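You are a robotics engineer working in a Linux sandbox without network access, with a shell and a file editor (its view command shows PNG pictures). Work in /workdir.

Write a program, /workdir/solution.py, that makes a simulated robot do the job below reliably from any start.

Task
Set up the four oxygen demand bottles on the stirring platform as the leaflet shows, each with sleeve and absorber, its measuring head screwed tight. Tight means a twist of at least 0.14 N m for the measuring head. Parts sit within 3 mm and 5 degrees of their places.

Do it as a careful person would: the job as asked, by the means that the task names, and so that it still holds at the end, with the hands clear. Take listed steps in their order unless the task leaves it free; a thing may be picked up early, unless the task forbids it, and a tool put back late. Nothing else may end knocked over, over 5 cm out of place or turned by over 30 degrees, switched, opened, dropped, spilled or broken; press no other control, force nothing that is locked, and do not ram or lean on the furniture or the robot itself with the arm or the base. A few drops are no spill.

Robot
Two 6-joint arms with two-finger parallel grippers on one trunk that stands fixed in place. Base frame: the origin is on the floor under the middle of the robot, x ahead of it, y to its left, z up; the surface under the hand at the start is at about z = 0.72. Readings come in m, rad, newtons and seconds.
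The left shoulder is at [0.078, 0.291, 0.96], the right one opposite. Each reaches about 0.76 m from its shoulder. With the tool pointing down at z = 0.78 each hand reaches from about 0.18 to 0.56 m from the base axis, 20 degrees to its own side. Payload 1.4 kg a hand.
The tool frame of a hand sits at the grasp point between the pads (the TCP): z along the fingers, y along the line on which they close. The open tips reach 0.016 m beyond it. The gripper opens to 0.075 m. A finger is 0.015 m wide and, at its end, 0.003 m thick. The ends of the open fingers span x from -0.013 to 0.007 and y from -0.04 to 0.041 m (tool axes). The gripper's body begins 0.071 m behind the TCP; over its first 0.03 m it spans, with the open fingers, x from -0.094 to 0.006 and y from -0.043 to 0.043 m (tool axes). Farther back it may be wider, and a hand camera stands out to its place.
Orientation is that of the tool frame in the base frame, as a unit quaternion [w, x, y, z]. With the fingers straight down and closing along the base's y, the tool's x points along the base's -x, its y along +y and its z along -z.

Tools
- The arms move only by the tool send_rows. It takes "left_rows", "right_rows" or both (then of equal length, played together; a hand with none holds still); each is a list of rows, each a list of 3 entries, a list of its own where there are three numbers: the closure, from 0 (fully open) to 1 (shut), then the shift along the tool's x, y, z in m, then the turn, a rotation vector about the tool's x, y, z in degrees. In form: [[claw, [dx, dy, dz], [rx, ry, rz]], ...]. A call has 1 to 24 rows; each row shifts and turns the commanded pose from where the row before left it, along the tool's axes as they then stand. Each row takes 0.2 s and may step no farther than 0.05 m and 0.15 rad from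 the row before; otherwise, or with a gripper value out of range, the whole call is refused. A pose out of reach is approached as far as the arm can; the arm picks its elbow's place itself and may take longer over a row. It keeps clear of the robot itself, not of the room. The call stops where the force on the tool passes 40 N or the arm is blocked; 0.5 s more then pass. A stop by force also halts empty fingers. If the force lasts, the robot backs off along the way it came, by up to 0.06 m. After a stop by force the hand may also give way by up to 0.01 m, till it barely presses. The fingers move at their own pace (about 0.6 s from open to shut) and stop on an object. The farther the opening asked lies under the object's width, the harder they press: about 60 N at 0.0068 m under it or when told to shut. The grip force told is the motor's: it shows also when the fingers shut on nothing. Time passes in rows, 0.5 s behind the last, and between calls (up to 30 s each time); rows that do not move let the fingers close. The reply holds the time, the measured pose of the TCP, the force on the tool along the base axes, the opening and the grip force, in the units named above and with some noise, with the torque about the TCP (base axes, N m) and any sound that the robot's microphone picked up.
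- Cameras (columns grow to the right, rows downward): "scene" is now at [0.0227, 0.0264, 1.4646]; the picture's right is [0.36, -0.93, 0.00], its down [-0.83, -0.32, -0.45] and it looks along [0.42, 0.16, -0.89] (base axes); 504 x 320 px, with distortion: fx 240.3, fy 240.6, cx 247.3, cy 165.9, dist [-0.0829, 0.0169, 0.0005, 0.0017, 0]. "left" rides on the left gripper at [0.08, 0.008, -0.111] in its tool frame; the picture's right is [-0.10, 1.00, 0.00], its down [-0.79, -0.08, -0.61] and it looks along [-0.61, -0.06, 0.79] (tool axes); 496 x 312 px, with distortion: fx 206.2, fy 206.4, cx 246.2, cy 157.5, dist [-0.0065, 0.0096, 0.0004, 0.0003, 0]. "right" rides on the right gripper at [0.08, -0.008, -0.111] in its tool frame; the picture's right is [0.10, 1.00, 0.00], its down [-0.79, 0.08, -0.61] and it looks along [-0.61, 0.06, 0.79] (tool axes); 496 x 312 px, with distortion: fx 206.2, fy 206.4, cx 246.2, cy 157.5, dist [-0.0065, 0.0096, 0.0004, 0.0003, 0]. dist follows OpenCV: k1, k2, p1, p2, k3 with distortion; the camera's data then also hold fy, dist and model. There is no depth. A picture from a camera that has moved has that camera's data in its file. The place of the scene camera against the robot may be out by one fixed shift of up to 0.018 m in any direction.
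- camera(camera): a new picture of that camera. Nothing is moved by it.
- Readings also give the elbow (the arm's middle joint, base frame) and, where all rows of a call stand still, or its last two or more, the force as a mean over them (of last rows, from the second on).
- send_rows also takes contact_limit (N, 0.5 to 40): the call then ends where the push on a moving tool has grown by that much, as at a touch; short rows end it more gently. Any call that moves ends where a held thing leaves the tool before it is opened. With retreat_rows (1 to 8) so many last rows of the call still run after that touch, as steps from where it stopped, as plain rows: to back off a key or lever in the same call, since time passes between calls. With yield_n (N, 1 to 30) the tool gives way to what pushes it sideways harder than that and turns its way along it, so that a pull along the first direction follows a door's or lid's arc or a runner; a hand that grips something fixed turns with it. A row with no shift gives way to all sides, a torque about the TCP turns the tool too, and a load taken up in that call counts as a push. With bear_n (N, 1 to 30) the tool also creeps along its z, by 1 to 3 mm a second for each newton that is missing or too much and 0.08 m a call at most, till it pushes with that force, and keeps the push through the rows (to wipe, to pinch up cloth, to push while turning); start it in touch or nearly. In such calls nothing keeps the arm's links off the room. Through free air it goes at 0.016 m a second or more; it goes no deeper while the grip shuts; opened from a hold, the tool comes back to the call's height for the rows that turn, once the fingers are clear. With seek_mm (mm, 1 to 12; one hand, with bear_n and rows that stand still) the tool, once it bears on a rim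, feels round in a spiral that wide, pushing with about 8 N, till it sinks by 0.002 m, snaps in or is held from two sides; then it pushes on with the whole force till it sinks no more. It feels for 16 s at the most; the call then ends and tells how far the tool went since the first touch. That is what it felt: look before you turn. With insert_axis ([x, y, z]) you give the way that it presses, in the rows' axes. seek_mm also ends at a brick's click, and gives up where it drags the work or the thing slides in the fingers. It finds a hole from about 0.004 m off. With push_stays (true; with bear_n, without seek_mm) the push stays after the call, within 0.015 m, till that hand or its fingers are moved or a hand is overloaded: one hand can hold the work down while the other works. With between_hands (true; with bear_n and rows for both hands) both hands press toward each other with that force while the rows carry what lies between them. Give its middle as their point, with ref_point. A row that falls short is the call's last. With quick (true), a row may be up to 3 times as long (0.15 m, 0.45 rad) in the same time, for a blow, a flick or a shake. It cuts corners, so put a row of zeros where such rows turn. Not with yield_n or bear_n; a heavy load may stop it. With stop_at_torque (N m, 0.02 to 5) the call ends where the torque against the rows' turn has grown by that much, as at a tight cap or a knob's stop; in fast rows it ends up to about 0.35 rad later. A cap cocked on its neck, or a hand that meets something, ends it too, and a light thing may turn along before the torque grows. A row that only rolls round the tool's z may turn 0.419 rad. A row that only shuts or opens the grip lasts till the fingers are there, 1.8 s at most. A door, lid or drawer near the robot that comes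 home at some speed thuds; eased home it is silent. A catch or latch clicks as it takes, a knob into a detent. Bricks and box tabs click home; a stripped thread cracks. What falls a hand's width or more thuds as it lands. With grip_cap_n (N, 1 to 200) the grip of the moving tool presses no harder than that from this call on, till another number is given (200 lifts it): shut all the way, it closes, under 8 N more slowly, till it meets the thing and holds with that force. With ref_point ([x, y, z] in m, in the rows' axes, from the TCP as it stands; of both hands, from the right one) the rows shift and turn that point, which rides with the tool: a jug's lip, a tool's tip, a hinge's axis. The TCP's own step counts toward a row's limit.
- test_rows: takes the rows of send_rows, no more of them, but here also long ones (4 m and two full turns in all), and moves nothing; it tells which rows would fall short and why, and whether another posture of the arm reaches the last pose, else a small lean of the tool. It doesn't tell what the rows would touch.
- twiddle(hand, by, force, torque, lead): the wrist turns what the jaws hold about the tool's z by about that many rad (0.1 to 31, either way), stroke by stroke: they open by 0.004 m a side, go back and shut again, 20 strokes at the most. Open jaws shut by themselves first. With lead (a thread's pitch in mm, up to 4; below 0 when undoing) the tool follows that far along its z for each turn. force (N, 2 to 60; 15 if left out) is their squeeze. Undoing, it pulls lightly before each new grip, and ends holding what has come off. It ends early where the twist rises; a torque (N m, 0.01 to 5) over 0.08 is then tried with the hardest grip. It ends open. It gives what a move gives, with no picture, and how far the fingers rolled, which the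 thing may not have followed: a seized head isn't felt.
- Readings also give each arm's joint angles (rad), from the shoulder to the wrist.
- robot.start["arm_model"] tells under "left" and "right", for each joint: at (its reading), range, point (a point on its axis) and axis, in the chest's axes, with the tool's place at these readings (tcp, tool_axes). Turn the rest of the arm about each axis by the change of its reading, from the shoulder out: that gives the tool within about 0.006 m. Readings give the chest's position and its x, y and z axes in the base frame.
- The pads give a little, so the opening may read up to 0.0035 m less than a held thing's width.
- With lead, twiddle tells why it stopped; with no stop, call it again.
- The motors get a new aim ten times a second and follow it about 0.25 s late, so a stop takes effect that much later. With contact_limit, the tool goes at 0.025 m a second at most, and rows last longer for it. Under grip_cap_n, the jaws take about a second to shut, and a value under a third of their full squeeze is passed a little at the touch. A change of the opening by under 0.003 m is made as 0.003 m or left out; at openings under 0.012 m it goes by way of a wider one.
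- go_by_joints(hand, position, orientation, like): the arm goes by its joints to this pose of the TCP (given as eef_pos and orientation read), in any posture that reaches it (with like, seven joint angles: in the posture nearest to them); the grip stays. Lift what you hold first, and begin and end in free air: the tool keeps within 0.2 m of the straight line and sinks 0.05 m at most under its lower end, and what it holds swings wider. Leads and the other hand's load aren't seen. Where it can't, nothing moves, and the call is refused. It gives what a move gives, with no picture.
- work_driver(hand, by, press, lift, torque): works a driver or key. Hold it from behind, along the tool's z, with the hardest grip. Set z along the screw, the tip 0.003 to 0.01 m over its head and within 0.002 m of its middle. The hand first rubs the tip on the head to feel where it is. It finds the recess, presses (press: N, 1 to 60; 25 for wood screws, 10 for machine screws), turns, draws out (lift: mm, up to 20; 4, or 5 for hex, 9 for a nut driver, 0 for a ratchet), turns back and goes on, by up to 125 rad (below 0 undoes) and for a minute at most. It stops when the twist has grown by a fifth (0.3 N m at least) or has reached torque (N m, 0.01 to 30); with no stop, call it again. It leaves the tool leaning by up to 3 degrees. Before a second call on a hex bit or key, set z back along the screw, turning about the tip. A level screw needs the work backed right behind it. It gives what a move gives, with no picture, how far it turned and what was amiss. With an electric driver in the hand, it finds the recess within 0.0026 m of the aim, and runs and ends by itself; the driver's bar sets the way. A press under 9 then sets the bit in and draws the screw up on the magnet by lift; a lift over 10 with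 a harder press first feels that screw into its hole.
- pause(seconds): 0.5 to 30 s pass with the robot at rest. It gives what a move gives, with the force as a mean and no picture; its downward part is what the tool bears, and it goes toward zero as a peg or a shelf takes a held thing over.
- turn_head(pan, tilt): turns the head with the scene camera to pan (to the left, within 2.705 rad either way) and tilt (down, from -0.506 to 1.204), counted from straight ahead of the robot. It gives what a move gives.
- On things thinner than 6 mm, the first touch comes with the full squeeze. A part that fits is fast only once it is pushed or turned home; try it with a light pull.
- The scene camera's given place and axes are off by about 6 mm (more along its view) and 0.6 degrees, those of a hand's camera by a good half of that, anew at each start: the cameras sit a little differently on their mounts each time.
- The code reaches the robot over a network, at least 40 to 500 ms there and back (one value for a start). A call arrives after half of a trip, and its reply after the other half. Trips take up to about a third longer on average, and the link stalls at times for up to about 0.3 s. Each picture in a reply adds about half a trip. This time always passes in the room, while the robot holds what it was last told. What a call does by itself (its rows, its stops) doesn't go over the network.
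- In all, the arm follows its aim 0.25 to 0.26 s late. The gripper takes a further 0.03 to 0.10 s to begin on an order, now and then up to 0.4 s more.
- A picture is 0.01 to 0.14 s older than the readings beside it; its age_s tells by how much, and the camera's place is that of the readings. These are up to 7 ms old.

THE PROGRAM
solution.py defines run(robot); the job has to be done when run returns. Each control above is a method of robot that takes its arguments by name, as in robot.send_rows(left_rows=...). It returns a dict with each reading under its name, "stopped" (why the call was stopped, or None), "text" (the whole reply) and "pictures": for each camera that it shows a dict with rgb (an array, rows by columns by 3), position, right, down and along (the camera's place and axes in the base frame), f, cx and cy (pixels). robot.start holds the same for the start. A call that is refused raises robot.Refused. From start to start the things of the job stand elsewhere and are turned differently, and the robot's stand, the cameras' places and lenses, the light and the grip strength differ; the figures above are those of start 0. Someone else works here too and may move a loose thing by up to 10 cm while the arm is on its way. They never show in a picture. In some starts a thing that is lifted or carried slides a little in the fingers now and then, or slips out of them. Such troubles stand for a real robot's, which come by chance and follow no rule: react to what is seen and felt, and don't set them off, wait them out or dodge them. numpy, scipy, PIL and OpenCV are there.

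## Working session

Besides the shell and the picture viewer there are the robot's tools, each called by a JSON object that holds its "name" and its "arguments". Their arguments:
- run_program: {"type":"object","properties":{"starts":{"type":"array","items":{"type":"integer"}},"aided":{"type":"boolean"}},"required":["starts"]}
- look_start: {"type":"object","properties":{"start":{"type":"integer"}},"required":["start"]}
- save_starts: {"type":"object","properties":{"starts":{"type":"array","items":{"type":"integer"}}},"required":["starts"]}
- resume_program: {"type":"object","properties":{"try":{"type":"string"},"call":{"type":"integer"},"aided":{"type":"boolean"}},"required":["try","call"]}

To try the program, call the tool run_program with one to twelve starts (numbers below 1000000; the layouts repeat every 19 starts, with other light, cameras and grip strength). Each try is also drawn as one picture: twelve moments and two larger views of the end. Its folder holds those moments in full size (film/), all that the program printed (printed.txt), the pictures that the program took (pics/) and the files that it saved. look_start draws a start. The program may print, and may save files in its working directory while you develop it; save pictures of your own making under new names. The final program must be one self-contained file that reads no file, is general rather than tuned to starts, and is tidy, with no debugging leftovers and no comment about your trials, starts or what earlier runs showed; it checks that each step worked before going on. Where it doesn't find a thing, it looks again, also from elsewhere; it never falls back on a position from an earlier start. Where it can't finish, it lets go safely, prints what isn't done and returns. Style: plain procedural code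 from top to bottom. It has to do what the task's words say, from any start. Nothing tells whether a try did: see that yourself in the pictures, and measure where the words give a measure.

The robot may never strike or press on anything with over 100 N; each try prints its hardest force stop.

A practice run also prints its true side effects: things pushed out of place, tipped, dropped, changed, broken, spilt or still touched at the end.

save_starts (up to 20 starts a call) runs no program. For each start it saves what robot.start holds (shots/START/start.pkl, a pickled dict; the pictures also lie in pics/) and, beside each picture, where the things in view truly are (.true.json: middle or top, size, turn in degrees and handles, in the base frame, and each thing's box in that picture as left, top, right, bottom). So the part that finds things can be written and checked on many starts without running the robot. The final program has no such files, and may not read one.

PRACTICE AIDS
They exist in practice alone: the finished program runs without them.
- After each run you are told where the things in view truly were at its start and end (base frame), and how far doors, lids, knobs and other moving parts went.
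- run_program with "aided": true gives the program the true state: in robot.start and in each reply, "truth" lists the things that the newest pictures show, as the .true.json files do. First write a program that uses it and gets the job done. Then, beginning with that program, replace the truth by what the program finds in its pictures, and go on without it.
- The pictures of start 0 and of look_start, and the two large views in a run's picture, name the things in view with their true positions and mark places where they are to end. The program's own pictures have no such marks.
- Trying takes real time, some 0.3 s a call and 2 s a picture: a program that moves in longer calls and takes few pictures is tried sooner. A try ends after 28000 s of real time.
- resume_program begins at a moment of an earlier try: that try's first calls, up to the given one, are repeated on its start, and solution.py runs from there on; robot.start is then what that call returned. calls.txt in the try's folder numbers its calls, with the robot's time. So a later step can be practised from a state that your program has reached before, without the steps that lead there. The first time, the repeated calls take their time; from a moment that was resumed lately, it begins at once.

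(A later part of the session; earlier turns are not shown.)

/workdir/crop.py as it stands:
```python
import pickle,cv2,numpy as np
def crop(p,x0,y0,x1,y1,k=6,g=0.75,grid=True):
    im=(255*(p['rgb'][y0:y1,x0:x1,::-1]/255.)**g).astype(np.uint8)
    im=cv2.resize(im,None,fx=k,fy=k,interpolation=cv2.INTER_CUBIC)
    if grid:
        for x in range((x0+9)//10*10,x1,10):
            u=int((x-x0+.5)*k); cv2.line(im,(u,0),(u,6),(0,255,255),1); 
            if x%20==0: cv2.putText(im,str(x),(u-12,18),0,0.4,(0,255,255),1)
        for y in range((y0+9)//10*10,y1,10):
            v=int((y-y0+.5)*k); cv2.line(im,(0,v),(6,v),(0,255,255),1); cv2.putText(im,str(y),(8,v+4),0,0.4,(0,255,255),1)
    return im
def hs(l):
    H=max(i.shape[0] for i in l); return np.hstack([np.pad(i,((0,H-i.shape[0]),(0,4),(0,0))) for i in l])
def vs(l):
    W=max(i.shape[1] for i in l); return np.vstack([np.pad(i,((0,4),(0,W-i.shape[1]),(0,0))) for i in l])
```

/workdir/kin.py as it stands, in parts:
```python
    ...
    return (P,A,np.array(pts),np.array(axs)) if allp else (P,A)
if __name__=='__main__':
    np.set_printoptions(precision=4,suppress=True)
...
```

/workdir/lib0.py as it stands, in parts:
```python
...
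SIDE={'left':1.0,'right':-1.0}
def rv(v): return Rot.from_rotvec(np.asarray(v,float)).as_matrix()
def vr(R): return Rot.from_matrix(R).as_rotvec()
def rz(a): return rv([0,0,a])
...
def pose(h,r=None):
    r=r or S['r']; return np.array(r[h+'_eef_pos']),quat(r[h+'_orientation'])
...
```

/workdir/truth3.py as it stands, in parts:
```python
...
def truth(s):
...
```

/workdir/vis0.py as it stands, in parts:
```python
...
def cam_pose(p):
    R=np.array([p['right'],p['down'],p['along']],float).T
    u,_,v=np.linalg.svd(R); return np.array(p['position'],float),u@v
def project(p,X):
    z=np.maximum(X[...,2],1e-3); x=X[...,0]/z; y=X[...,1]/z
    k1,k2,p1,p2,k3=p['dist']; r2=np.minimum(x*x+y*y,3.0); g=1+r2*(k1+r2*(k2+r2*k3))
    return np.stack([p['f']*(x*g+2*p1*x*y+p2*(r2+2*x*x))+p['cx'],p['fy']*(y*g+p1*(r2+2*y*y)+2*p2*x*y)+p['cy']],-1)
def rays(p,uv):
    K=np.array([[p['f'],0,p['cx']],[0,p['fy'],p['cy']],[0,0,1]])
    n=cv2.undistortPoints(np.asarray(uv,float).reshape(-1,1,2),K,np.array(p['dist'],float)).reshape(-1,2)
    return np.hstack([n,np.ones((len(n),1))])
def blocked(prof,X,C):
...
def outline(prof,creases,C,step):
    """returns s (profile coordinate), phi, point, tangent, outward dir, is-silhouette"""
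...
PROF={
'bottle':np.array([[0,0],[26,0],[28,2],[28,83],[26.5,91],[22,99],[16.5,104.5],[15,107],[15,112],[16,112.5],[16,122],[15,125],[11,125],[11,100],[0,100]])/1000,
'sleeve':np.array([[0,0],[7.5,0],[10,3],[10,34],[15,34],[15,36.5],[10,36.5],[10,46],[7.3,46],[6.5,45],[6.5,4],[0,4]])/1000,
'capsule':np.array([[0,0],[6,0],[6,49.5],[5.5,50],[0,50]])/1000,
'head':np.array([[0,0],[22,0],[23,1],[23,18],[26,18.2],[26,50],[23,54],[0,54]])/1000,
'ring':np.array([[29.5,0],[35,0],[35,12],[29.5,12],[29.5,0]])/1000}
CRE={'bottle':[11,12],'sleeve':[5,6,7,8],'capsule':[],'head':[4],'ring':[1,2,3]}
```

View /workdir/v/a.png

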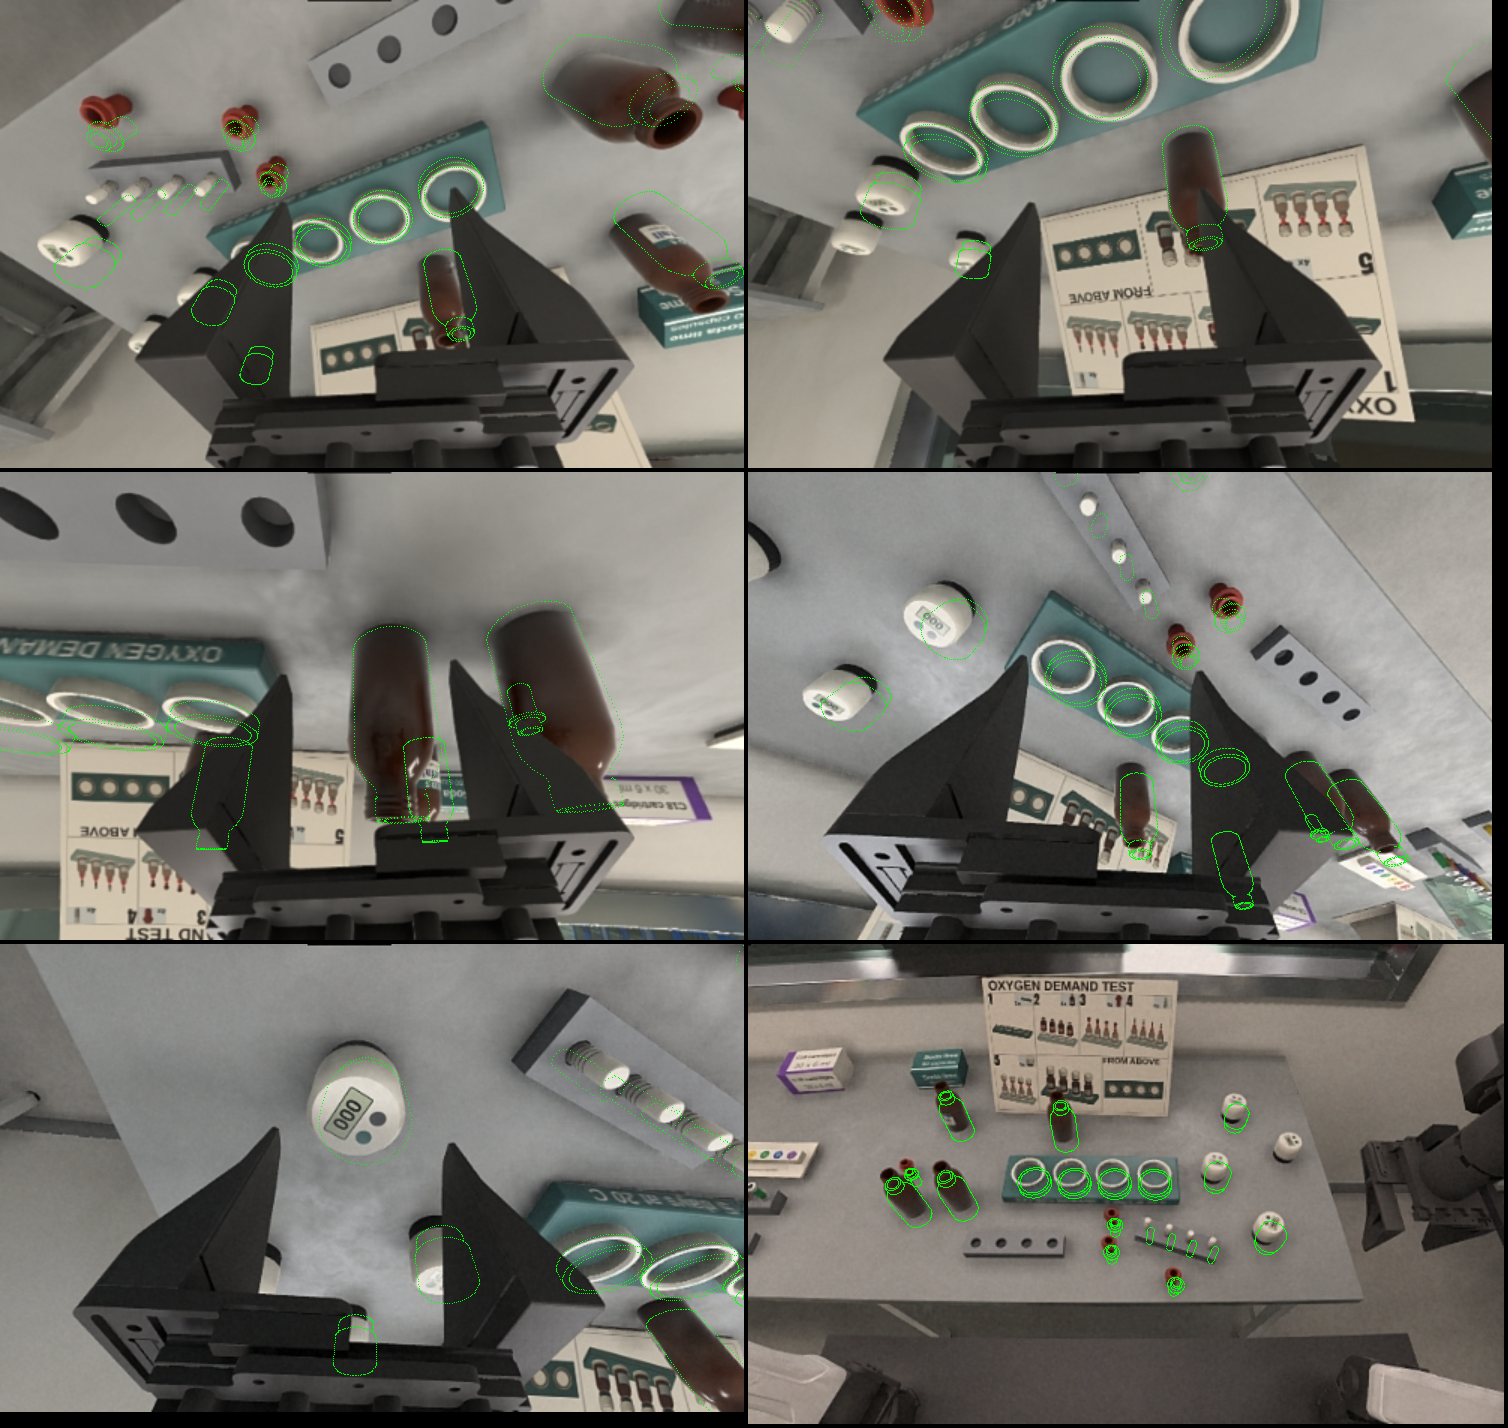

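```bash
cd /workdir && python3 -c "
from crop import *
P=pickle.load(open('runs/004_start3/data.pkl','rb'))['pics']
for i in [19,20,21,22,23,41,42,43,44,45]: print(i,P[i]['read'].get(P[i]['cam']+'_opening'),list(P[i]['read'].keys())[:4])
cv2.imwrite('v/a.png',vs([crop(P[i],40,110,440,312,3,0.5) for i in [45,44]]))
from vis0 import *
from lib0 import *
for s in range(4):
  d=pickle.load(open(f'shots/{s}/start.pkl','rb'))
  for h in SIDE:
    p=d['pictures'][h];t,R=cam_pose(p);Pp,A=pose(h,d);print(h,A.T@(t-Pp),(A.T@R).T.ravel(),p['f'],p['fy'],p['cx'],p['cy'],p['dist'],p['rgb'].shape)
  p=d['pictures']['scene'];print(p['position'],p['f'],p['rgb'].shape)
"
```

```text
19 None ['stopped', 'text', 'taken']
20 None ['stopped', 'text', 'taken']
21 None ['stopped', 'text', 'taken']
22 None ['stopped', 'text', 'taken']
23 None ['stopped', 'text', 'taken']
41 None ['stopped', 'text', 'taken']
42 None ['stopped', 'text', 'taken']
43 None ['stopped', 'text', 'taken']
44 None ['stopped', 'text', 'taken']
45 None ['stopped', 'text', 'taken']
left [ 0.0796  0.009  -0.1113] [-0.0962  0.9954  0.0017 -0.7867 -0.0749 -0.6127 -0.6098 -0.0603  0.7903] 206.2 206.4 246.2 157.5 [-0.0065  0.0096  0.0004  0.0003  0.    ] (312, 496, 3)
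right [ 0.0813 -0.0073 -0.1102] [ 0.0975  0.9952 -0.0001 -0.7875  0.077  -0.6115 -0.6086  0.0597  0.7912] 206.2 206.4 246.2 157.5 [-0.0065  0.0096  0.0004  0.0003  0.    ] (312, 496, 3)
[0.0227 0.0264 1.4646] 240.3 (320, 504, 3)
left [ 0.0814  0.0067 -0.1112] [-0.0976  0.9952 -0.0001 -0.7869 -0.0773 -0.6123 -0.6093 -0.0597  0.7907] 206.2 206.4 246.2 157.5 [-0.0065  0.0096  0.0004  0.0003  0.    ] (312, 496, 3)
right [ 0.0798 -0.0084 -0.1103] [ 0.097   0.9953  0.0006 -0.7869  0.0771 -0.6123 -0.6094  0.059   0.7907] 206.2 206.4 246.2 157.5 [-0.0065  0.0096  0.0004  0.0003  0.    ] (312, 496, 3)
[0.032  0.0199 1.4708] 266.1 (320, 504, 3)
left [ 0.0805  0.0067 -0.1111] [-0.0974  0.9952 -0.0008 -0.7871 -0.0775 -0.6119 -0.6091 -0.0589  0.7909] 206.2 206.4 246.2 157.5 [-0.0065  0.0096  0.0004  0.0003  0.    ] (312, 496, 3)
right [ 0.0794 -0.0078 -0.1102] [ 0.097   0.9953 -0.0019 -0.7874  0.0756 -0.6118 -0.6087  0.0609  0.791 ] 206.2 206.4 246.2 157.5 [-0.0065  0.0096  0.0004  0.0003  0.    ] (312, 496, 3)
[0.0384 0.0095 1.4752] 246.1 (320, 504, 3)
left [ 0.081   0.0073 -0.1111] [-0.0989  0.9951  0.0005 -0.7868 -0.0779 -0.6123 -0.6093 -0.0609  0.7906] 206.2 206.4 246.2 157.5 [-0.0065  0.0096  0.0004  0.0003  0.    ] (312, 496, 3)
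right [ 0.0797 -0.008  -0.1103] [ 0.097   0.9953  0.0017 -0.7876  0.0778 -0.6113 -0.6085  0.058   0.7914] 206.2 206.4 246.2 157.5 [-0.0065  0.0096  0.0004  0.0003  0.    ] (312, 496, 3)
[0.0319 0.0099 1.4688] 273.2 (320, 504, 3)
```

View /workdir/v/a.png

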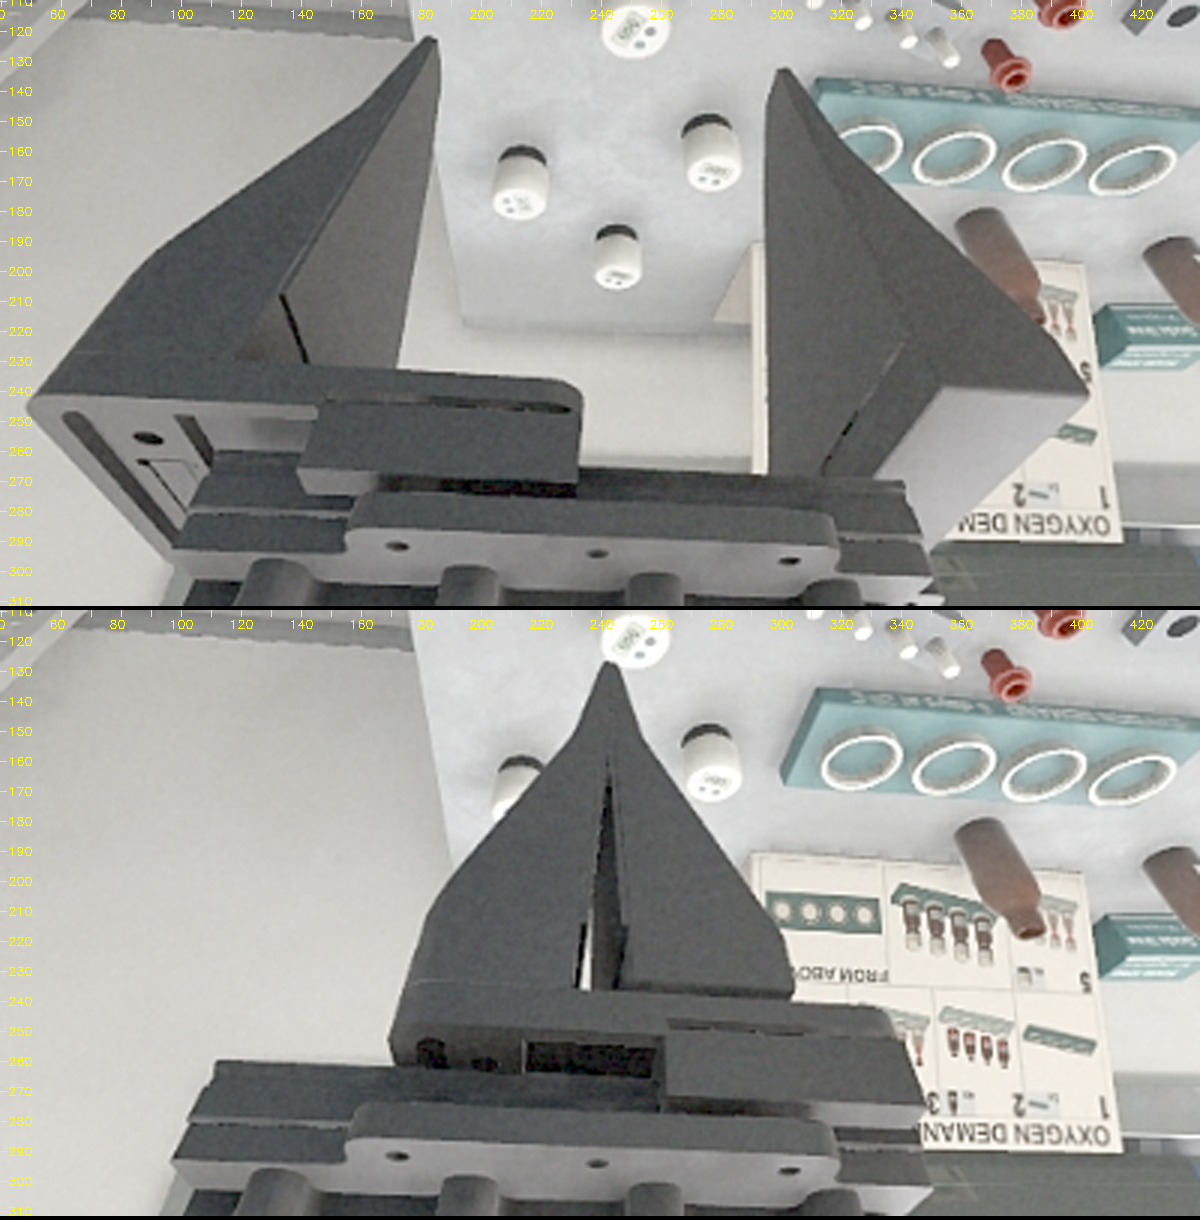

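```bash
cd /workdir && cat > t2.py <<'E'
from vis0 import *; from crop import *; from lib0 import *
D=pickle.load(open('runs/004_start3/data.pkl','rb'));P=D['pics']
L=D['log']
for i,r in enumerate(L):
    if 'taken' in r: 
        pr=L[i-1]
        print(pr.get('left_opening'),pr.get('right_opening'),end='; ')
print()
p=P[45]
Rc=np.array([[0.0975,0.9952,0],[-0.7872,0.0771,-0.6119],[-0.609,0.0597,0.7909]]).T; tc=np.array([0.08,-0.008,-0.111])
def tri(a,b,dy):
    ra,rb=(rays(p,[a,b])@Rc.T)
    M=np.stack([ra,-rb],1); s=np.linalg.lstsq(M,-np.array([0,dy,0]),rcond=None)[0]
    return ((tc+s[0]*ra)*1000).round(1),round(np.linalg.norm(M@s+[0,dy,0])*1000,2)
for n,a,b in [('tip',(183,122),(241.3,127)),('k1',(160,146),(231,153)),('k2',(90,194),(183,209)),('base',(49,242),(169,255)),('rail',(233,240),(336,246)),('rail2',(232,270),(349,278))]: print(n,tri(a,b,0.0375))
for n,a,b in [('tip',(300.3,132.5),(244.3,127)),('k1',(317,157),(252,150)),('k2',(385,221),(300,210)),('base',(402.5,240),(304,236))]: print(n,tri(a,b,-0.0375))
ims=[]
for s in range(12):
  d=pickle.load(open(f'shots/{s}/start.pkl','rb'))
  ims.append(crop(d['pictures']['right'],160,110,330,160,3,0.6))
cv2.imwrite('v/a.png',vs([hs(ims[i:i+3]) for i in range(0,12,3)]))
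E
python3 t2.py
```

```text
0.075 0.075; 0.075 0.075; 0.075 0.075; 0.075 0.075; 0.075 0.075; 0.075 0.075; 0.075 0.075; 0.075 0.075; 0.075 0.075; 0.075 0.075; 0.075 0.075; 0.075 0.075; 0.075 0.075; 0.075 0.075; 0.075 0.075; 0.075 0.075; 0.075 0.075; 0.075 0.075; 0.075 0.075; 0.056 0.075; 0.038 0.075; 0.019 0.075; 0.0 0.075; 0.0749 0.075; 0.0749 0.075; 0.0749 0.075; 0.0749 0.075; 0.0749 0.075; 0.0749 0.075; 0.0749 0.075; 0.0749 0.075; 0.0749 0.075; 0.0749 0.075; 0.0749 0.075; 0.0749 0.075; 0.0749 0.075; 0.0749 0.075; 0.0749 0.075; 0.0749 0.075; 0.0749 0.075; 0.0749 0.075; 0.0749 0.056; 0.0749 0.038; 0.0749 0.019; 0.0749 0.0; 0.0749 0.075; 0.0749 0.075; 0.0749 0.075; 0.0749 0.075; 0.0749 0.075; 
tip (array([ 13.5, -42.2,   7.3]), np.float64(0.0))
k1 (array([ 14.3, -47.2, -21.5]), np.float64(0.76))
k2 (array([ 12.4, -64.1, -54.8]), np.float64(3.6))
base (array([ 13.5, -63.7, -75.8]), np.float64(2.19))
rail (array([ 12.3,  -6.1, -71.2]), np.float64(0.16))
rail2 (array([ 13. ,  -5.9, -81.7]), np.float64(0.74))
tip (array([13. , 34.8,  7.8]), np.float64(0.43))
k1 (array([ 12.4,  39.3, -17.6]), np.float64(1.02))
k2 (array([ 10.3,  58.9, -57.5]), np.float64(2.33))
base (array([ 14.7,  56.9, -68.9]), np.float64(0.58))
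```

View /workdir/v/a.png

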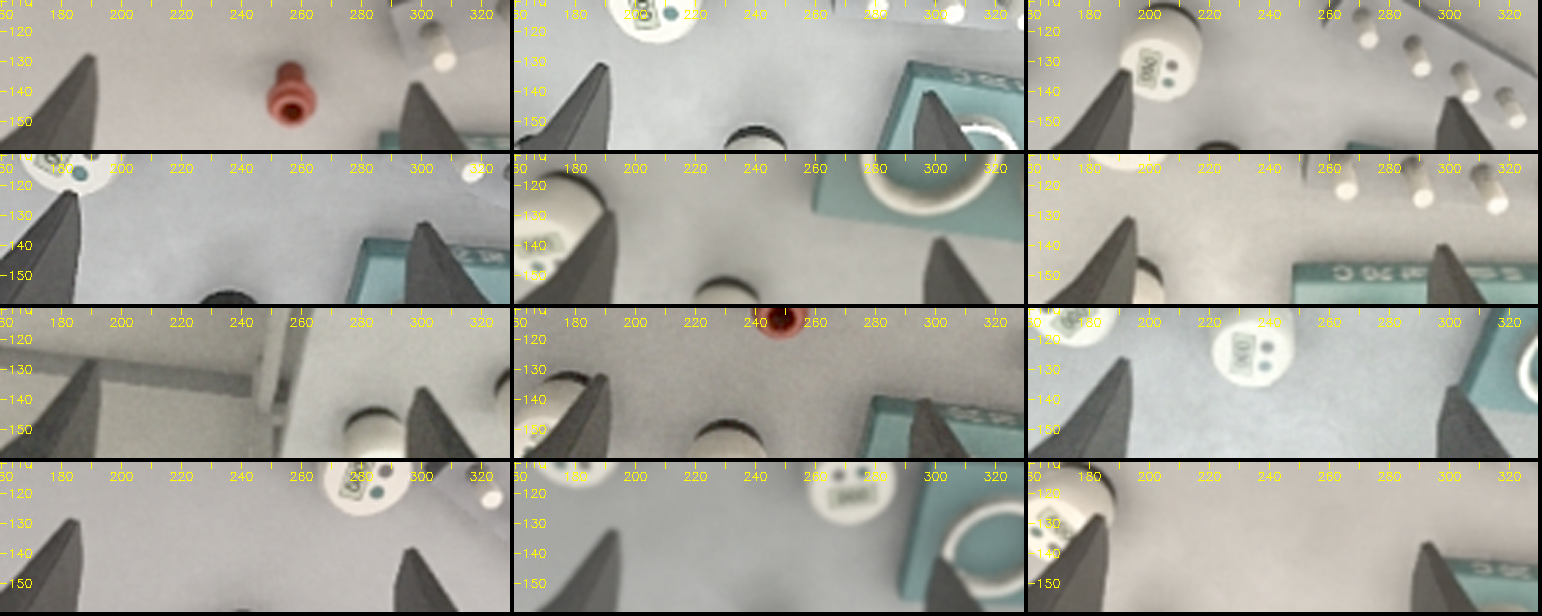

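```bash
cd /workdir && cat >> vis0.py <<'E'
def sample(img,uv):
    sh=uv.shape[:-1]; m=uv.reshape(-1,2).astype(np.float32); n=len(m); pad=(-n)%256
    m=np.vstack([m,np.zeros((pad,2),np.float32)]).reshape(-1,256,2)
    o=cv2.remap(img,m,None,cv2.INTER_LINEAR,borderMode=cv2.BORDER_REPLICATE)
    return o.reshape(n+pad,-1)[:n].reshape(sh+img.shape[2:])
def edges(img,uv,nrm,L,sign=0):
    ts=np.arange(-L-1.5,L+1.6,0.5); tan=nrm[:,::-1]*[1,-1]
    pr=sum(sample(img,uv[:,None]+ts[None,:,None]*nrm[:,None]+k*tan[:,None]) for k in(-0.8,0,0.8))/3
    g=pr[:,2:]-pr[:,:-2]; g=(g[:,:-2]+2*g[:,1:-1]+g[:,2:])/4; ts=ts[2:-2]
    m=np.sqrt((g*g).sum(-1))
    if sign: m=m*(g.sum(-1)*sign>0)
    pk=(m[:,1:-1]>=m[:,:-2])&(m[:,1:-1]>m[:,2:])
    sc=pk*np.sqrt(m[:,1:-1])*np.exp(-0.5*(ts[1:-1]/L)**2)
    j=sc.argmax(1)+1; i=np.arange(len(uv)); a,b,c=m[i,j-1],m[i,j],m[i,j+1]
    return ts[j]+0.25*(a-c)/np.minimum(a-2*b+c,-1e-6),b*(sc.max(1)>0)
E
cat > t3.py <<'E'
from vis0 import *; from crop import *; from lib0 import *
from scipy.optimize import least_squares
D=pickle.load(open('runs/004_start3/data.pkl','rb'));P=D['pics']
def mount(h):
    s=-SIDE[h]; R=np.array([[0.0975*s,0.9952,0],[-0.7872,0.0771*s,-0.6119],[-0.609,0.0597*s,0.7909]]).T
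    u,_,v=np.linalg.svd(R); return np.array([0.0803,-0.0077*s,-0.1108]),u@v
obs=[]
for s in range(19):
    d=pickle.load(open(f'shots/{s}/start.pkl','rb'))
    for k,h in enumerate(SIDE): obs.append((d['pictures'][h],h,0.075,2*s+k))
for i,op in zip([19,20,21,22,23],[.056,.038,.019,0,.075]): obs.append((P[i],'left',op,6));obs.append((P[i+22],'right',op,7))
for i in [0,1,4,12,15]: obs.append((P[i],'left',.075,6))
for i in [24,27,34,38]: obs.append((P[i],'right',.075,7))
# vertices x,w,z (mm) going from the outer base over the tip to the inner base
V=np.array([[6,22.5,-44],[6,14,-27],[6,5.5,-9],[6,2.3,15.5],[6,0,16],[-1,0,12],[-13,0,-3],[-45,0,-45]],float)
free=[(0,1),(1,1),(2,1),(2,2),(3,1),(5,0),(6,0),(7,0),(4,2),(3,2)]
def pts(V,op,s,ss):
    X=np.stack([np.interp(ss,np.arange(len(V)),V[:,k]) for k in range(3)],1)/1000; X[:,1]=s*(X[:,1]+op/2); return X
def proj(p,h,c,X):
    t,R=mount(h); return project(p,(X-t-c[:3]/1000)@R@rv(c[3:]/100))
ss=np.concatenate([np.linspace(0.1,2.95,36),[3.3,3.5,3.7],np.linspace(4.3,6.6,24)])
C=np.zeros((38,6))
imgs=[o[0]['rgb'].astype(np.float32) for o in obs]
g=np.stack(np.meshgrid(*[np.arange(-12,12.1,1.5)]*3),-1).reshape(-1,3)
for (p,h,op,k),im in zip(obs[:38],imgs):
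    gray=cv2.GaussianBlur(np.log(im.mean(2)+20),(0,0),1.0);sc=0
    for s in(-1,1):
        uv=proj(p,h,C[k],pts(V,op,s,ss));T=proj(p,h,C[k],pts(V,op,s,ss+.01))-uv;n=T[:,::-1]*[1,-1]*-s/np.linalg.norm(T,axis=1)[:,None]
        t,R=mount(h);U=project(p,(pts(V,op,s,ss)[None]-t-g[:,None]/1000)@R)
        sc=sc+np.clip(sample(gray,U+2*n)-sample(gray,U-2*n),-.5,.5).mean(1)
    C[k,:3]=g[sc.argmax()]
for it,L in enumerate([4,3,2,1.5]):
    M=[]
    for (p,h,op,k),im in zip(obs,imgs):
        for s in(-1,1):
            q=ss[ss<3.9] if op<0.03 else ss
            uv=proj(p,h,C[k],pts(V,op,s,q));T=proj(p,h,C[k],pts(V,op,s,q+.01))-uv;n=T[:,::-1]*[1,-1]*-s/np.linalg.norm(T,axis=1)[:,None]
            o,m=edges(im,uv,n,L,1);ok=m>8;M.append((p,h,op,k,s,q[ok],(uv+o[:,None]*n)[ok],n[ok]))
    def unpack(x):
        W=V.copy()
        for j,f in enumerate(free): W[f]=x[j]
        return W,x[len(free):].reshape(38,6)
    def res(x):
        W,c=unpack(x)
        return np.concatenate([((proj(p,h,c[k],pts(W,op,s,q))-u)*n).sum(1) for p,h,op,k,s,q,u,n in M]+[(c*[.04,.04,.04,.5,.5,.5]).ravel()])
    x=np.concatenate([[V[f] for f in free],C.ravel()])
    sp=np.zeros((len(res(x)),len(x)),bool);sp[:,:len(free)]=1;i=0
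    for m in M: sp[i:i+len(m[5]),len(free)+6*m[3]:len(free)+6*m[3]+6]=1;i+=len(m[5])
    sp[i:,len(free):]=np.eye(228)
    r=least_squares(res,x,loss='soft_l1',f_scale=0.3,jac_sparsity=sp,max_nfev=30);V,C=unpack(r.x)
    print(it,np.median(abs(r.fun)))
print(V.round(2));print(C.mean(0),C.std(0));print(C[6:8])
f=r.fun[:i];sq=np.concatenate([m[5] for m in M]);sd=np.concatenate([np.full(len(m[5]),m[4]*SIDE[m[1]]) for m in M])
for k in(-1,1): print(np.array([np.median(f[(sq==q)&(sd==k)]) for q in ss]).round(1))
pickle.dump((V,C),open('finger.pkl','wb'))
E
time python3 t3.py
```

```text
0 0.10820535776820961
1 0.08667293598289902
2 0.07101576772464421
3 0.07010526670281866
[[  6.    18.43 -44.  ]
 [  6.    11.41 -27.  ]
 [  6.     7.01 -16.16]
 [  6.     2.44  10.18]
 [  6.     0.    10.8 ]
 [ -4.79   0.    12.  ]
 [-18.59   0.    -3.  ]
 [-45.16   0.   -45.  ]]
[-1.0887  0.1061 -3.8588  0.5415  0.1751  0.0294] [2.9121 2.0169 3.7136 0.3347 0.3443 0.3302]
[[-4.6608  0.3167 -0.7109  0.2966  0.1447  0.0339]
 [-7.9239  2.8813  2.1216  0.1868  0.3086 -0.0835]]
[-0.  -0.  -0.  -0.  -0.  -0.  -0.  -0.  -0.  -0.  -0.  -0.  -0.  -0.  -0.  -0.  -0.  -0.  -0.   0.   0.   0.  -0.  -0.1  0.   0.   0.   0.   0.   0.  -0.  -0.  -0.   0.  -0.  -0.  -0.1 -0.   0.1
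 -0.2 -0.1 -0.1  0.   0.1  0.1  0.2  0.3 -0.  -0.  -0.   0.  -0.   0.   0.   0.   0.   0.1  0.  -0.  -0.1 -0.2 -0.2 -0.2]
[ 0.   0.   0.   0.   0.   0.   0.   0.   0.   0.   0.   0.   0.   0.   0.   0.   0.   0.   0.   0.   0.1  0.   0.  -0.1 -0.  -0.   0.  -0.  -0.   0.  -0.  -0.  -0.  -0.  -0.   0.  -0.1  0.   0.3
 -0.1 -0.1 -0.1 -0.1 -0.   0.   0.1  0.1 -0.1 -0.1 -0.1 -0.1 -0.1 -0.1 -0.1 -0.  -0.   0.   0.1  0.2  0.2  0.2  0.3  0.4]
real	0m10.841s
user	0m10.827s
sys	0m0.220s
```

```bash
cd /workdir && sed -i 's/^V=np.array.*/V=np.array([[6.7,18.4,-39.3],[6.7,11.4,-22.3],[6.7,7,-11.5],[6.7,2.4,15],[6.7,0,15.6],[-4,0,16.7],[-18,0,1.7],[-44.5,0,-40.3]],float)/; s/^free=.*/free=[(0,1),(1,1),(2,1),(2,2),(3,1),(5,0),(6,0),(7,0),(3,2)]/; s/max_nfev=30/max_nfev=60,x_scale="jac"/' t3.py && time python3 t3.py | head -16
```

```text
0 0.07797804418275342
1 0.069902731996114
2 0.06960535061336498
3 0.06926927884606905
[[  6.7   18.44 -39.3 ]
 [  6.7   11.44 -22.3 ]
 [  6.7    7.02 -11.43]
 [  6.7    2.46  14.93]
 [  6.7    0.    15.6 ]
 [ -4.1    0.    16.7 ]
 [-17.9    0.     1.7 ]
 [-44.51   0.   -40.3 ]]
[-0.428   0.1052  0.8343  0.5929  0.176   0.0308] [2.9097 2.0187 3.7143 0.3366 0.3479 0.3302]
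[[-3.9946  0.313   3.9881  0.3445  0.1445  0.031 ]
 [-7.2595  2.8866  6.819   0.2376  0.3088 -0.079 ]]
[-0.  -0.  -0.  -0.  -0.  -0.  -0.  -0.  -0.  -0.  -0.  -0.  -0.  -0.  -0.  -0.  -0.  -0.   0.   0.   0.   0.  -0.  -0.1 -0.   0.   0.   0.   0.   0.   0.  -0.  -0.   0.  -0.   0.  -0.1 -0.   0.2
real	0m9.107s
user	0m9.198s
sys	0m0.197s
```

```bash
cd /workdir && cat >> vis0.py <<'E'
from lib0 import SIDE
FINGER=np.array([[6.7,18.4,-39.3],[6.7,11.4,-22.3],[6.7,7,-11.4],[6.7,2.46,14.9],[6.7,0,15.6],[-4.1,0,16.7],[-17.9,0,1.7],[-44.5,0,-40.3]])/1000
def mount(h,c=np.zeros(6)):
    s=-SIDE[h]; R=np.array([[0.0975*s,0.9952,0],[-0.7872,0.0771*s,-0.6119],[-0.609,0.0597*s,0.7909]]).T
    u,_,v=np.linalg.svd(R); return np.array([0.0803,-0.0077*s,-0.1108])+c[:3]/1000,u@v@rv(c[3:]/100)
def finger_mask(p,mt,op):
    m=np.zeros(p['rgb'].shape[:2],np.uint8)
    F=np.vstack([[[-0.06,0.025,-0.085],[0.0067,0.025,-0.075],[0.0067,0.025,-0.052]],FINGER,[[-0.07,0,-0.075]]])
    polys=[F*[1,s,1]+[0,s*op/2,0] for s in(-1,1)]
    polys.append(np.array([[0.007,-0.05,-0.072],[0.007,0.05,-0.072],[0.0,0.05,-0.13],[0.0,-0.05,-0.13]]))
    polys.append(np.array([[0.007,-op/2-0.02,-0.062],[0.007,op/2+0.02,-0.062],[0.007,op/2+0.02,-0.08],[0.007,-op/2-0.02,-0.08]]))
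    for X in polys: cv2.fillPoly(m,[np.round(project(p,(X-mt[0])@mt[1])).astype(np.int32)],1)
    return cv2.dilate(m,np.ones((5,5),np.uint8))
def classes(p,mask=None):
    im=cv2.GaussianBlur(p['rgb'].astype(np.float32),(0,0),0.7)+4
    l=np.log(im); u=l[...,0]-l[...,1]; v=l[...,2]-l[...,1]; y=l.mean(2)
    ok=(y>np.log(60))&(y<np.log(225))
    if mask is not None: ok&=mask==0
    u=u-np.median(u[ok]); v=v-np.median(v[ok]); y=y-np.median(y[ok])
    return u,v,y
def ramp(x,a,b): return np.clip((x-a)/(b-a),0,1).astype(np.float32)
def maps(p,mask=None):
    u,v,y=classes(p,mask)
    return {'sleeve':ramp(u,0.3,0.7),'bottle':ramp(u,0.03,0.2)*ramp(y,-0.2,-0.6),'head':ramp(y,0.05,0.35),'capsule':ramp(y,0.05,0.35),'ring':ramp(u,-0.3,-0.05)*0.5+ramp(y,0.0,0.35)}
def scene_points(p,objs,t,R,mask,px=2.5):
    """outline samples of all objects"""
    out=[];H,W=p['rgb'].shape[:2]
    for j,(k,c) in enumerate(objs):
        z=(c+[0,0,PROF[k][:,1].max()/2]-t)@R
        u=project(p,z)
        if z[2]<0.04 or u[0]<-80 or u[0]>W+80 or u[1]<-80 or u[1]>H+80: continue
        s,ph,X,T,N,sil=outline(PROF[k],CRE[k],t-c,px*z[2]/p['f']); X=X+c
        uv=project(p,(X-t)@R);n=(project(p,(X+T*1e-4-t)@R)-uv)[:,::-1]*[1,-1];n/=np.linalg.norm(n,axis=1)[:,None]+1e-12
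        n*=np.sign(((project(p,(X+N*1e-4-t)@R)-uv)*n).sum(1))[:,None]
        ok=(uv>3).all(1)&(uv<[W-4,H-4]).all(1)&(((X-t)@R)[:,2]>0.03)
        if mask is not None: ok&=sample(mask,uv)[:,]==0 if sample(mask,uv).ndim==1 else sample(mask,uv)[:,0]==0
        for j2,(k2,c2) in enumerate(objs):
            if j2!=j and ok.any():
                d=(c-t)/np.linalg.norm(c-t);e=c2+[0,0,.05]-t
                if np.linalg.norm(e-d*(e@d))<0.2: ok&=~blocked(PROF[k2],X-c2,t-c2)
        if ok.sum()>3: out.append(dict(j=j,k=k,s=s[ok],ph=ph[ok],X=X[ok],uv=uv[ok],n=n[ok],sil=sil[ok]))
    return out
E
cat > t4.py <<'E'
from vis0 import *; from crop import *; from lib0 import *; from truth3 import *
from scipy.optimize import least_squares
import sys
def register(p,objs,mt,op,rng=np.random.default_rng(0)):
    t0,R0=cam_pose(p); mask=None
    if mt is not None:
        tn,Rn=mount(p['cam']);A=R0@Rn.T;P=t0-A@tn;t0=P+A@mt[0];R0=A@mt[1];mask=finger_mask(p,mt,op)
    else: P=t0
    mp=maps(p,mask);t,R=t0,R0
    sd0=np.array([.004]*3+[.04]*3) if mt is not None else np.array([.012]*3+[.01]*3)
    for sig,f in[(5,1),(2.5,.4),(1.5,.15)]:
        O=scene_points(p,objs,t,R,mask,5);bl={k:cv2.GaussianBlur(m,(0,0),sig*.6) for k,m in mp.items()}
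        mu=np.zeros(6);sd=np.diag((sd0*f)**2)
        for it in range(6):
            x=rng.multivariate_normal(mu,sd,300);Rs=Rot.from_rotvec(x[:,3:]).as_matrix();ts=P+x[:,:3]+Rs@(t-P);Rs=Rs@R;sc=0
            for o in O:
                k=o['sil']
                if k.sum()<2: continue
                U=project(p,(o['X'][k][None]-ts[:,None])@Rs);d=min(sig,2 if o['k'] in('ring','capsule') else 9)*o['n'][k]
                sc=sc+(sample(bl[o['k']],U-d)-sample(bl[o['k']],U+d)).sum(1)/np.sqrt(k.sum())
            e=x[np.argsort(-sc)[:30]];mu=e.mean(0);sd=np.cov(e.T)*1.3+1e-10*np.eye(6)
        t=P+mu[:3]+rv(mu[3:])@(t-P);R=rv(mu[3:])@R
    im=p['rgb'].astype(np.float32)
    for L in[4,3,2,1.5]:
        t,R,O,r=refine(p,im,objs,t,R,mask,L)
    return t,R,O,r,mask
def refine(p,im,objs,t,R,mask,L):
        O=scene_points(p,objs,t,R,mask)
        for o in O:
            d,m=edges(im,o['uv'],o['n'],L);o['m']=m;o['e']=o['uv']+d[:,None]*o['n'];o['w']=ramp(m,4,20)
        X,E,N,w=[np.concatenate([o[k] for o in O]) for k in('X','e','n','w')]
        f=lambda x:np.r_[((project(p,(X-t-x[:3])@rv(x[3:])@R)-E)*N).sum(1)*w,x*[100,100,100,30,30,30]]
        r=least_squares(f,np.zeros(6),loss='cauchy',f_scale=L*.25,x_scale=[1e-3]*3+[1e-2]*3)
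        return t+r.x[:3],rv(r.x[3:])@R,O,r
if __name__=='__main__':
    D=pickle.load(open('runs/004_start3/data.pkl','rb'));P=D['pics'];V,C=pickle.load(open('finger.pkl','rb'))
    objs,pl=truth(3); objs+=[('ring',pl[0]+rz(pl[1])@[x*0.085,0,0]) for x in(-1.5,-.5,.5,1.5)]+[('head',np.array([.598,-.383,.72]))]
    res={};ims=[]
    rd=[D['log'][i-1] for i,r in enumerate(D['log']) if 'taken' in r]
    for i,p in enumerate(P):
        if p['tag']=='claw' or i in(10,11): continue
        h=p['cam'];mt=mount(h,C[6+(h=='right')]) if h!='scene' else None
        t,R,O,r,mask=register(p,objs,mt,.075);res[i]=(t,R,mask,rd[i])
        t0,R0=cam_pose(p)
        if mt:
            tn,Rn=mount(h);A0=R0@Rn.T;P0=t0-A0@tn;A=R@mt[1].T;Pt=t-A@mt[0]
            print(i,h,len(r.fun),np.median(abs(r.fun)).round(2),'dP',((Pt-P0)*1e3).round(1),'dR',np.degrees(vr(A@A0.T)).round(1),'tool',np.degrees(vr(A0.T@A)).round(1),np.round(rd[i][h+'_joint angles'],2))
        else: print(i,h,np.median(abs(r.fun)).round(2),((t-t0)*1e3).round(1),np.degrees(vr(R@R0.T)).round(2))
    pickle.dump((res,objs),open('reg.pkl','wb'))
E
time python3 t4.py
```

```text
0 left 826 0.31 dP [0.3 1.  2.1] dR [-2.5 -0.5  4.1] tool [ 2.5 -0.5 -4.1] [-0.01  0.24  0.    1.68  1.23  1.57 -0.01]
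1 left 1174 0.3 dP [-1.3  1.9  0.1] dR [-2.1  0.4  4.1] tool [ 2.  -0.4 -4.1] [0.42 0.57 0.   1.2  1.37 1.57 0.01]
2 left 902 0.36 dP [ 2.7 -4.4 -1.2] dR [-0.8  0.4  4.5] tool [ 0.6  0.7 -4.5] [0.34 0.54 0.   1.28 1.34 1.57 0.7 ]
3 left 827 0.49 dP [-0.2 -2.8 -1.8] dR [-0.8  1.6  4.1] tool [ 1.8 -0.2 -4.1] [ 0.49  0.53  0.    1.28  1.34  1.57 -0.7 ]
4 left 658 0.32 dP [ -6.2  -5.4 -16. ] dR [-0.2 -3.7  4.7] tool [ 3.5 -1.3 -4.7] [0.3  0.41 0.   1.45 1.29 1.57 1.44]
5 left 1353 0.36 dP [-3.2  3.1  0.1] dR [-2.8  1.   3.1] tool [ 1.8 -0.2 -3.9] [ 0.41  0.24  0.    1.68  0.88  1.57 -0.  ]
6 left 1185 0.32 dP [-4.7  1.5 -0.5] dR [-3.3  1.3  1.6] tool [ 1.8 -0.1 -3.5] [ 0.42 -0.04  0.    2.1   0.4   1.57 -0.  ]
7 left 979 0.38 dP [-1.6 -0.7 -7.7] dR [-3.6  0.2  2. ] tool [ 2.2 -1.2 -3.3] [ 0.39  0.56  0.    1.44  0.7   1.57 -0.01]
8 left 1079 0.41 dP [-0.4  2.9 -5.4] dR [-3.3  0.1  2.6] tool [ 1.9 -1.3 -3.5] [ 0.43  0.84  0.    1.2   0.74  1.57 -0.  ]
9 left 1243 0.3 dP [ 0.3  0.  -3.4] dR [-3.4  1.   0.9] tool [ 2.1 -0.5 -3. ] [ 0.43  0.66  0.    1.78 -0.    1.57 -0.  ]
12 left 903 0.35 dP [ 0.7 -4.2  5.2] dR [-1.7 -0.2  4.5] tool [ 1.7 -0.1 -4.5] [-0.08  0.71  0.    1.2   1.22  1.57 -0.01]
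13 left 1021 0.38 dP [-2.5 -2.6  4.1] dR [-3.1 -0.3  3.3] tool [ 1.4 -0.1 -4.4] [-0.07  0.3   0.    1.84  0.56  1.57 -0.  ]
14 left 750 0.08 dP [-9.3 -1.2 -0.3] dR [-2.1 -0.7  1.6] tool [ 0.1 -0.5 -2.7] [-0.06  0.23  0.    2.68 -0.65  1.57 -0.  ]
15 left 620 0.32 dP [-1.3 -0.2  3.7] dR [-3.7 -0.1  2.8] tool [ 2.1  0.1 -4.1] [-0.06  0.3   0.    2.27  0.13  1.56 -0.  ]
16 left 1171 0.23 dP [-0.   5.6 -2.9] dR [-1.7  6.5  0.7] tool [ 3.5  3.5 -4.5] [ 0.75  0.4   0.    2.5  -0.55  1.56 -0.  ]
17 left 701 0.33 dP [-1.8  4.7 -1.4] dR [-1.   1.6  3.7] tool [ 1.8  0.4 -3.7] [ 0.76  0.81  0.    1.42  0.9   1.57 -0.  ]
18 left 1118 0.31 dP [-3.5  6.6 -1.7] dR [-2.   2.   2.6] tool [ 1.5  0.1 -3.5] [0.77 0.47 0.   2.01 0.22 1.57 0.  ]
24 right 1054 0.36 dP [-0.7  0.6  2.3] dR [ 0.6 -2.6  0.3] tool [-0.6 -2.7 -0.3] [ 0.    0.24  0.    1.69  1.22  1.57 -0.  ]
25 right 823 0.33 dP [0.2 3.8 3.5] dR [ 1.5 -1.4  0.3] tool [-0.6 -2.  -0.3] [0.54 0.67 0.   1.03 1.43 1.57 0.01]
26 right 743 0.38 dP [-2.   5.6  1.3] dR [ 1.5 -1.4  0.1] tool [ 1.  -1.8 -0.1] [ 0.6   0.64  0.    1.12  1.39  1.57 -0.7 ]
27 right 985 0.35 dP [-1.4  4.7  1.7] dR [ 1.  -1.9  0.5] tool [-1.4 -1.6 -0.5] [0.46 0.64 0.   1.12 1.39 1.57 0.71]
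28 right 744 0.44 dP [ 2.3 -1.2  2.7] dR [ 2.5 -0.5  0.4] tool [-1.7  1.9 -0.4] [0.43 0.51 0.   1.32 1.32 1.57 1.46]
29 right 1059 0.37 dP [-1.5  2.2  4.7] dR [ 1.2 -1.7  0.5] tool [-0.4 -2.1 -0.4] [0.53 0.33 0.   1.57 0.9  1.58 0.  ]
30 right 939 0.35 dP [-3.4  1.   7.2] dR [ 1.  -1.7  0.6] tool [-0.4 -2.  -0.5] [0.53 0.05 0.   2.01 0.39 1.57 0.  ]
31 right 981 0.43 dP [-0.9  6.1 -0.6] dR [ 1.6 -2.1  1.2] tool [-0.8 -2.6 -0.9] [0.52 0.71 0.   1.2  0.79 1.57 0.  ]
32 right 1002 0.45 dP [-0.2  2.3  1.7] dR [ 1.6 -1.6  0.9] tool [-0.8 -2.3 -0.6] [0.62 0.95 0.   1.03 0.62 1.57 0.  ]
33 right 585 0.38 dP [-3.9  0.5  6. ] dR [ 0.9 -1.6  0.6] tool [-0.3 -1.8 -0.7] [0.67 0.8  0.   1.15 0.32 1.57 0.  ]
34 right 629 0.33 dP [-0.8  1.8  2.7] dR [ 0.6 -2.8  0.5] tool [-0.6 -2.8 -0.5] [0.02 0.55 0.   1.8  0.78 1.57 0.  ]
35 right 838 0.33 dP [-1.3  0.3  5.6] dR [ 0.5 -2.5  0.7] tool [-0.7 -2.5 -0.4] [ 0.01  0.2   0.    2.34  0.16  1.57 -0.  ]
36 right 856 0.35 dP [-3.1  0.9  9.3] dR [-0.  -2.4  0.8] tool [-0.6 -2.4 -0.6] [ 0.01  0.23  0.    2.96 -0.9   1.57 -0.  ]
37 right 1316 0.4 dP [-4.2  1.6  8.1] dR [ 0.8 -2.3  0.8] tool [-0.5 -2.5 -0.7] [ 0.4   0.12  0.    2.88 -0.64  1.57  0.  ]
38 right 939 0.4 dP [-1.9  2.8  3.9] dR [ 1.2 -2.3  0.6] tool [-0.4 -2.6 -0.5] [ 0.39  0.37  0.    2.08  0.51  1.58 -0.  ]
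39 right 1198 0.38 dP [-5.5  1.9  7.2] dR [ 1.3 -2.   0.7] tool [-0.3 -2.4 -0.7] [ 0.69 -0.3   0.    2.8  -0.15  1.57 -0.  ]
40 right 867 0.35 dP [-3.2  4.6  3.7] dR [ 1.7 -1.7  0.6] tool [-0.4 -2.4 -0.5] [0.69 0.2  0.   2.05 0.72 1.57 0.  ]
46 scene 0.37 [-3.8  1.5 -7.8] [-0.43  0.86 -0.31]
47 scene 0.36 [-4.5  1.5 -9.8] [-0.71  0.54 -0.32]
48 scene 0.33 [-3.3  1.  -7.3] [-0.12  0.94 -0.32]
49 scene 0.35 [-5.5  0.7 -8.5] [-0.57  0.68 -0.24]
real	0m13.849s
user	0m13.912s
sys	0m0.103s
```

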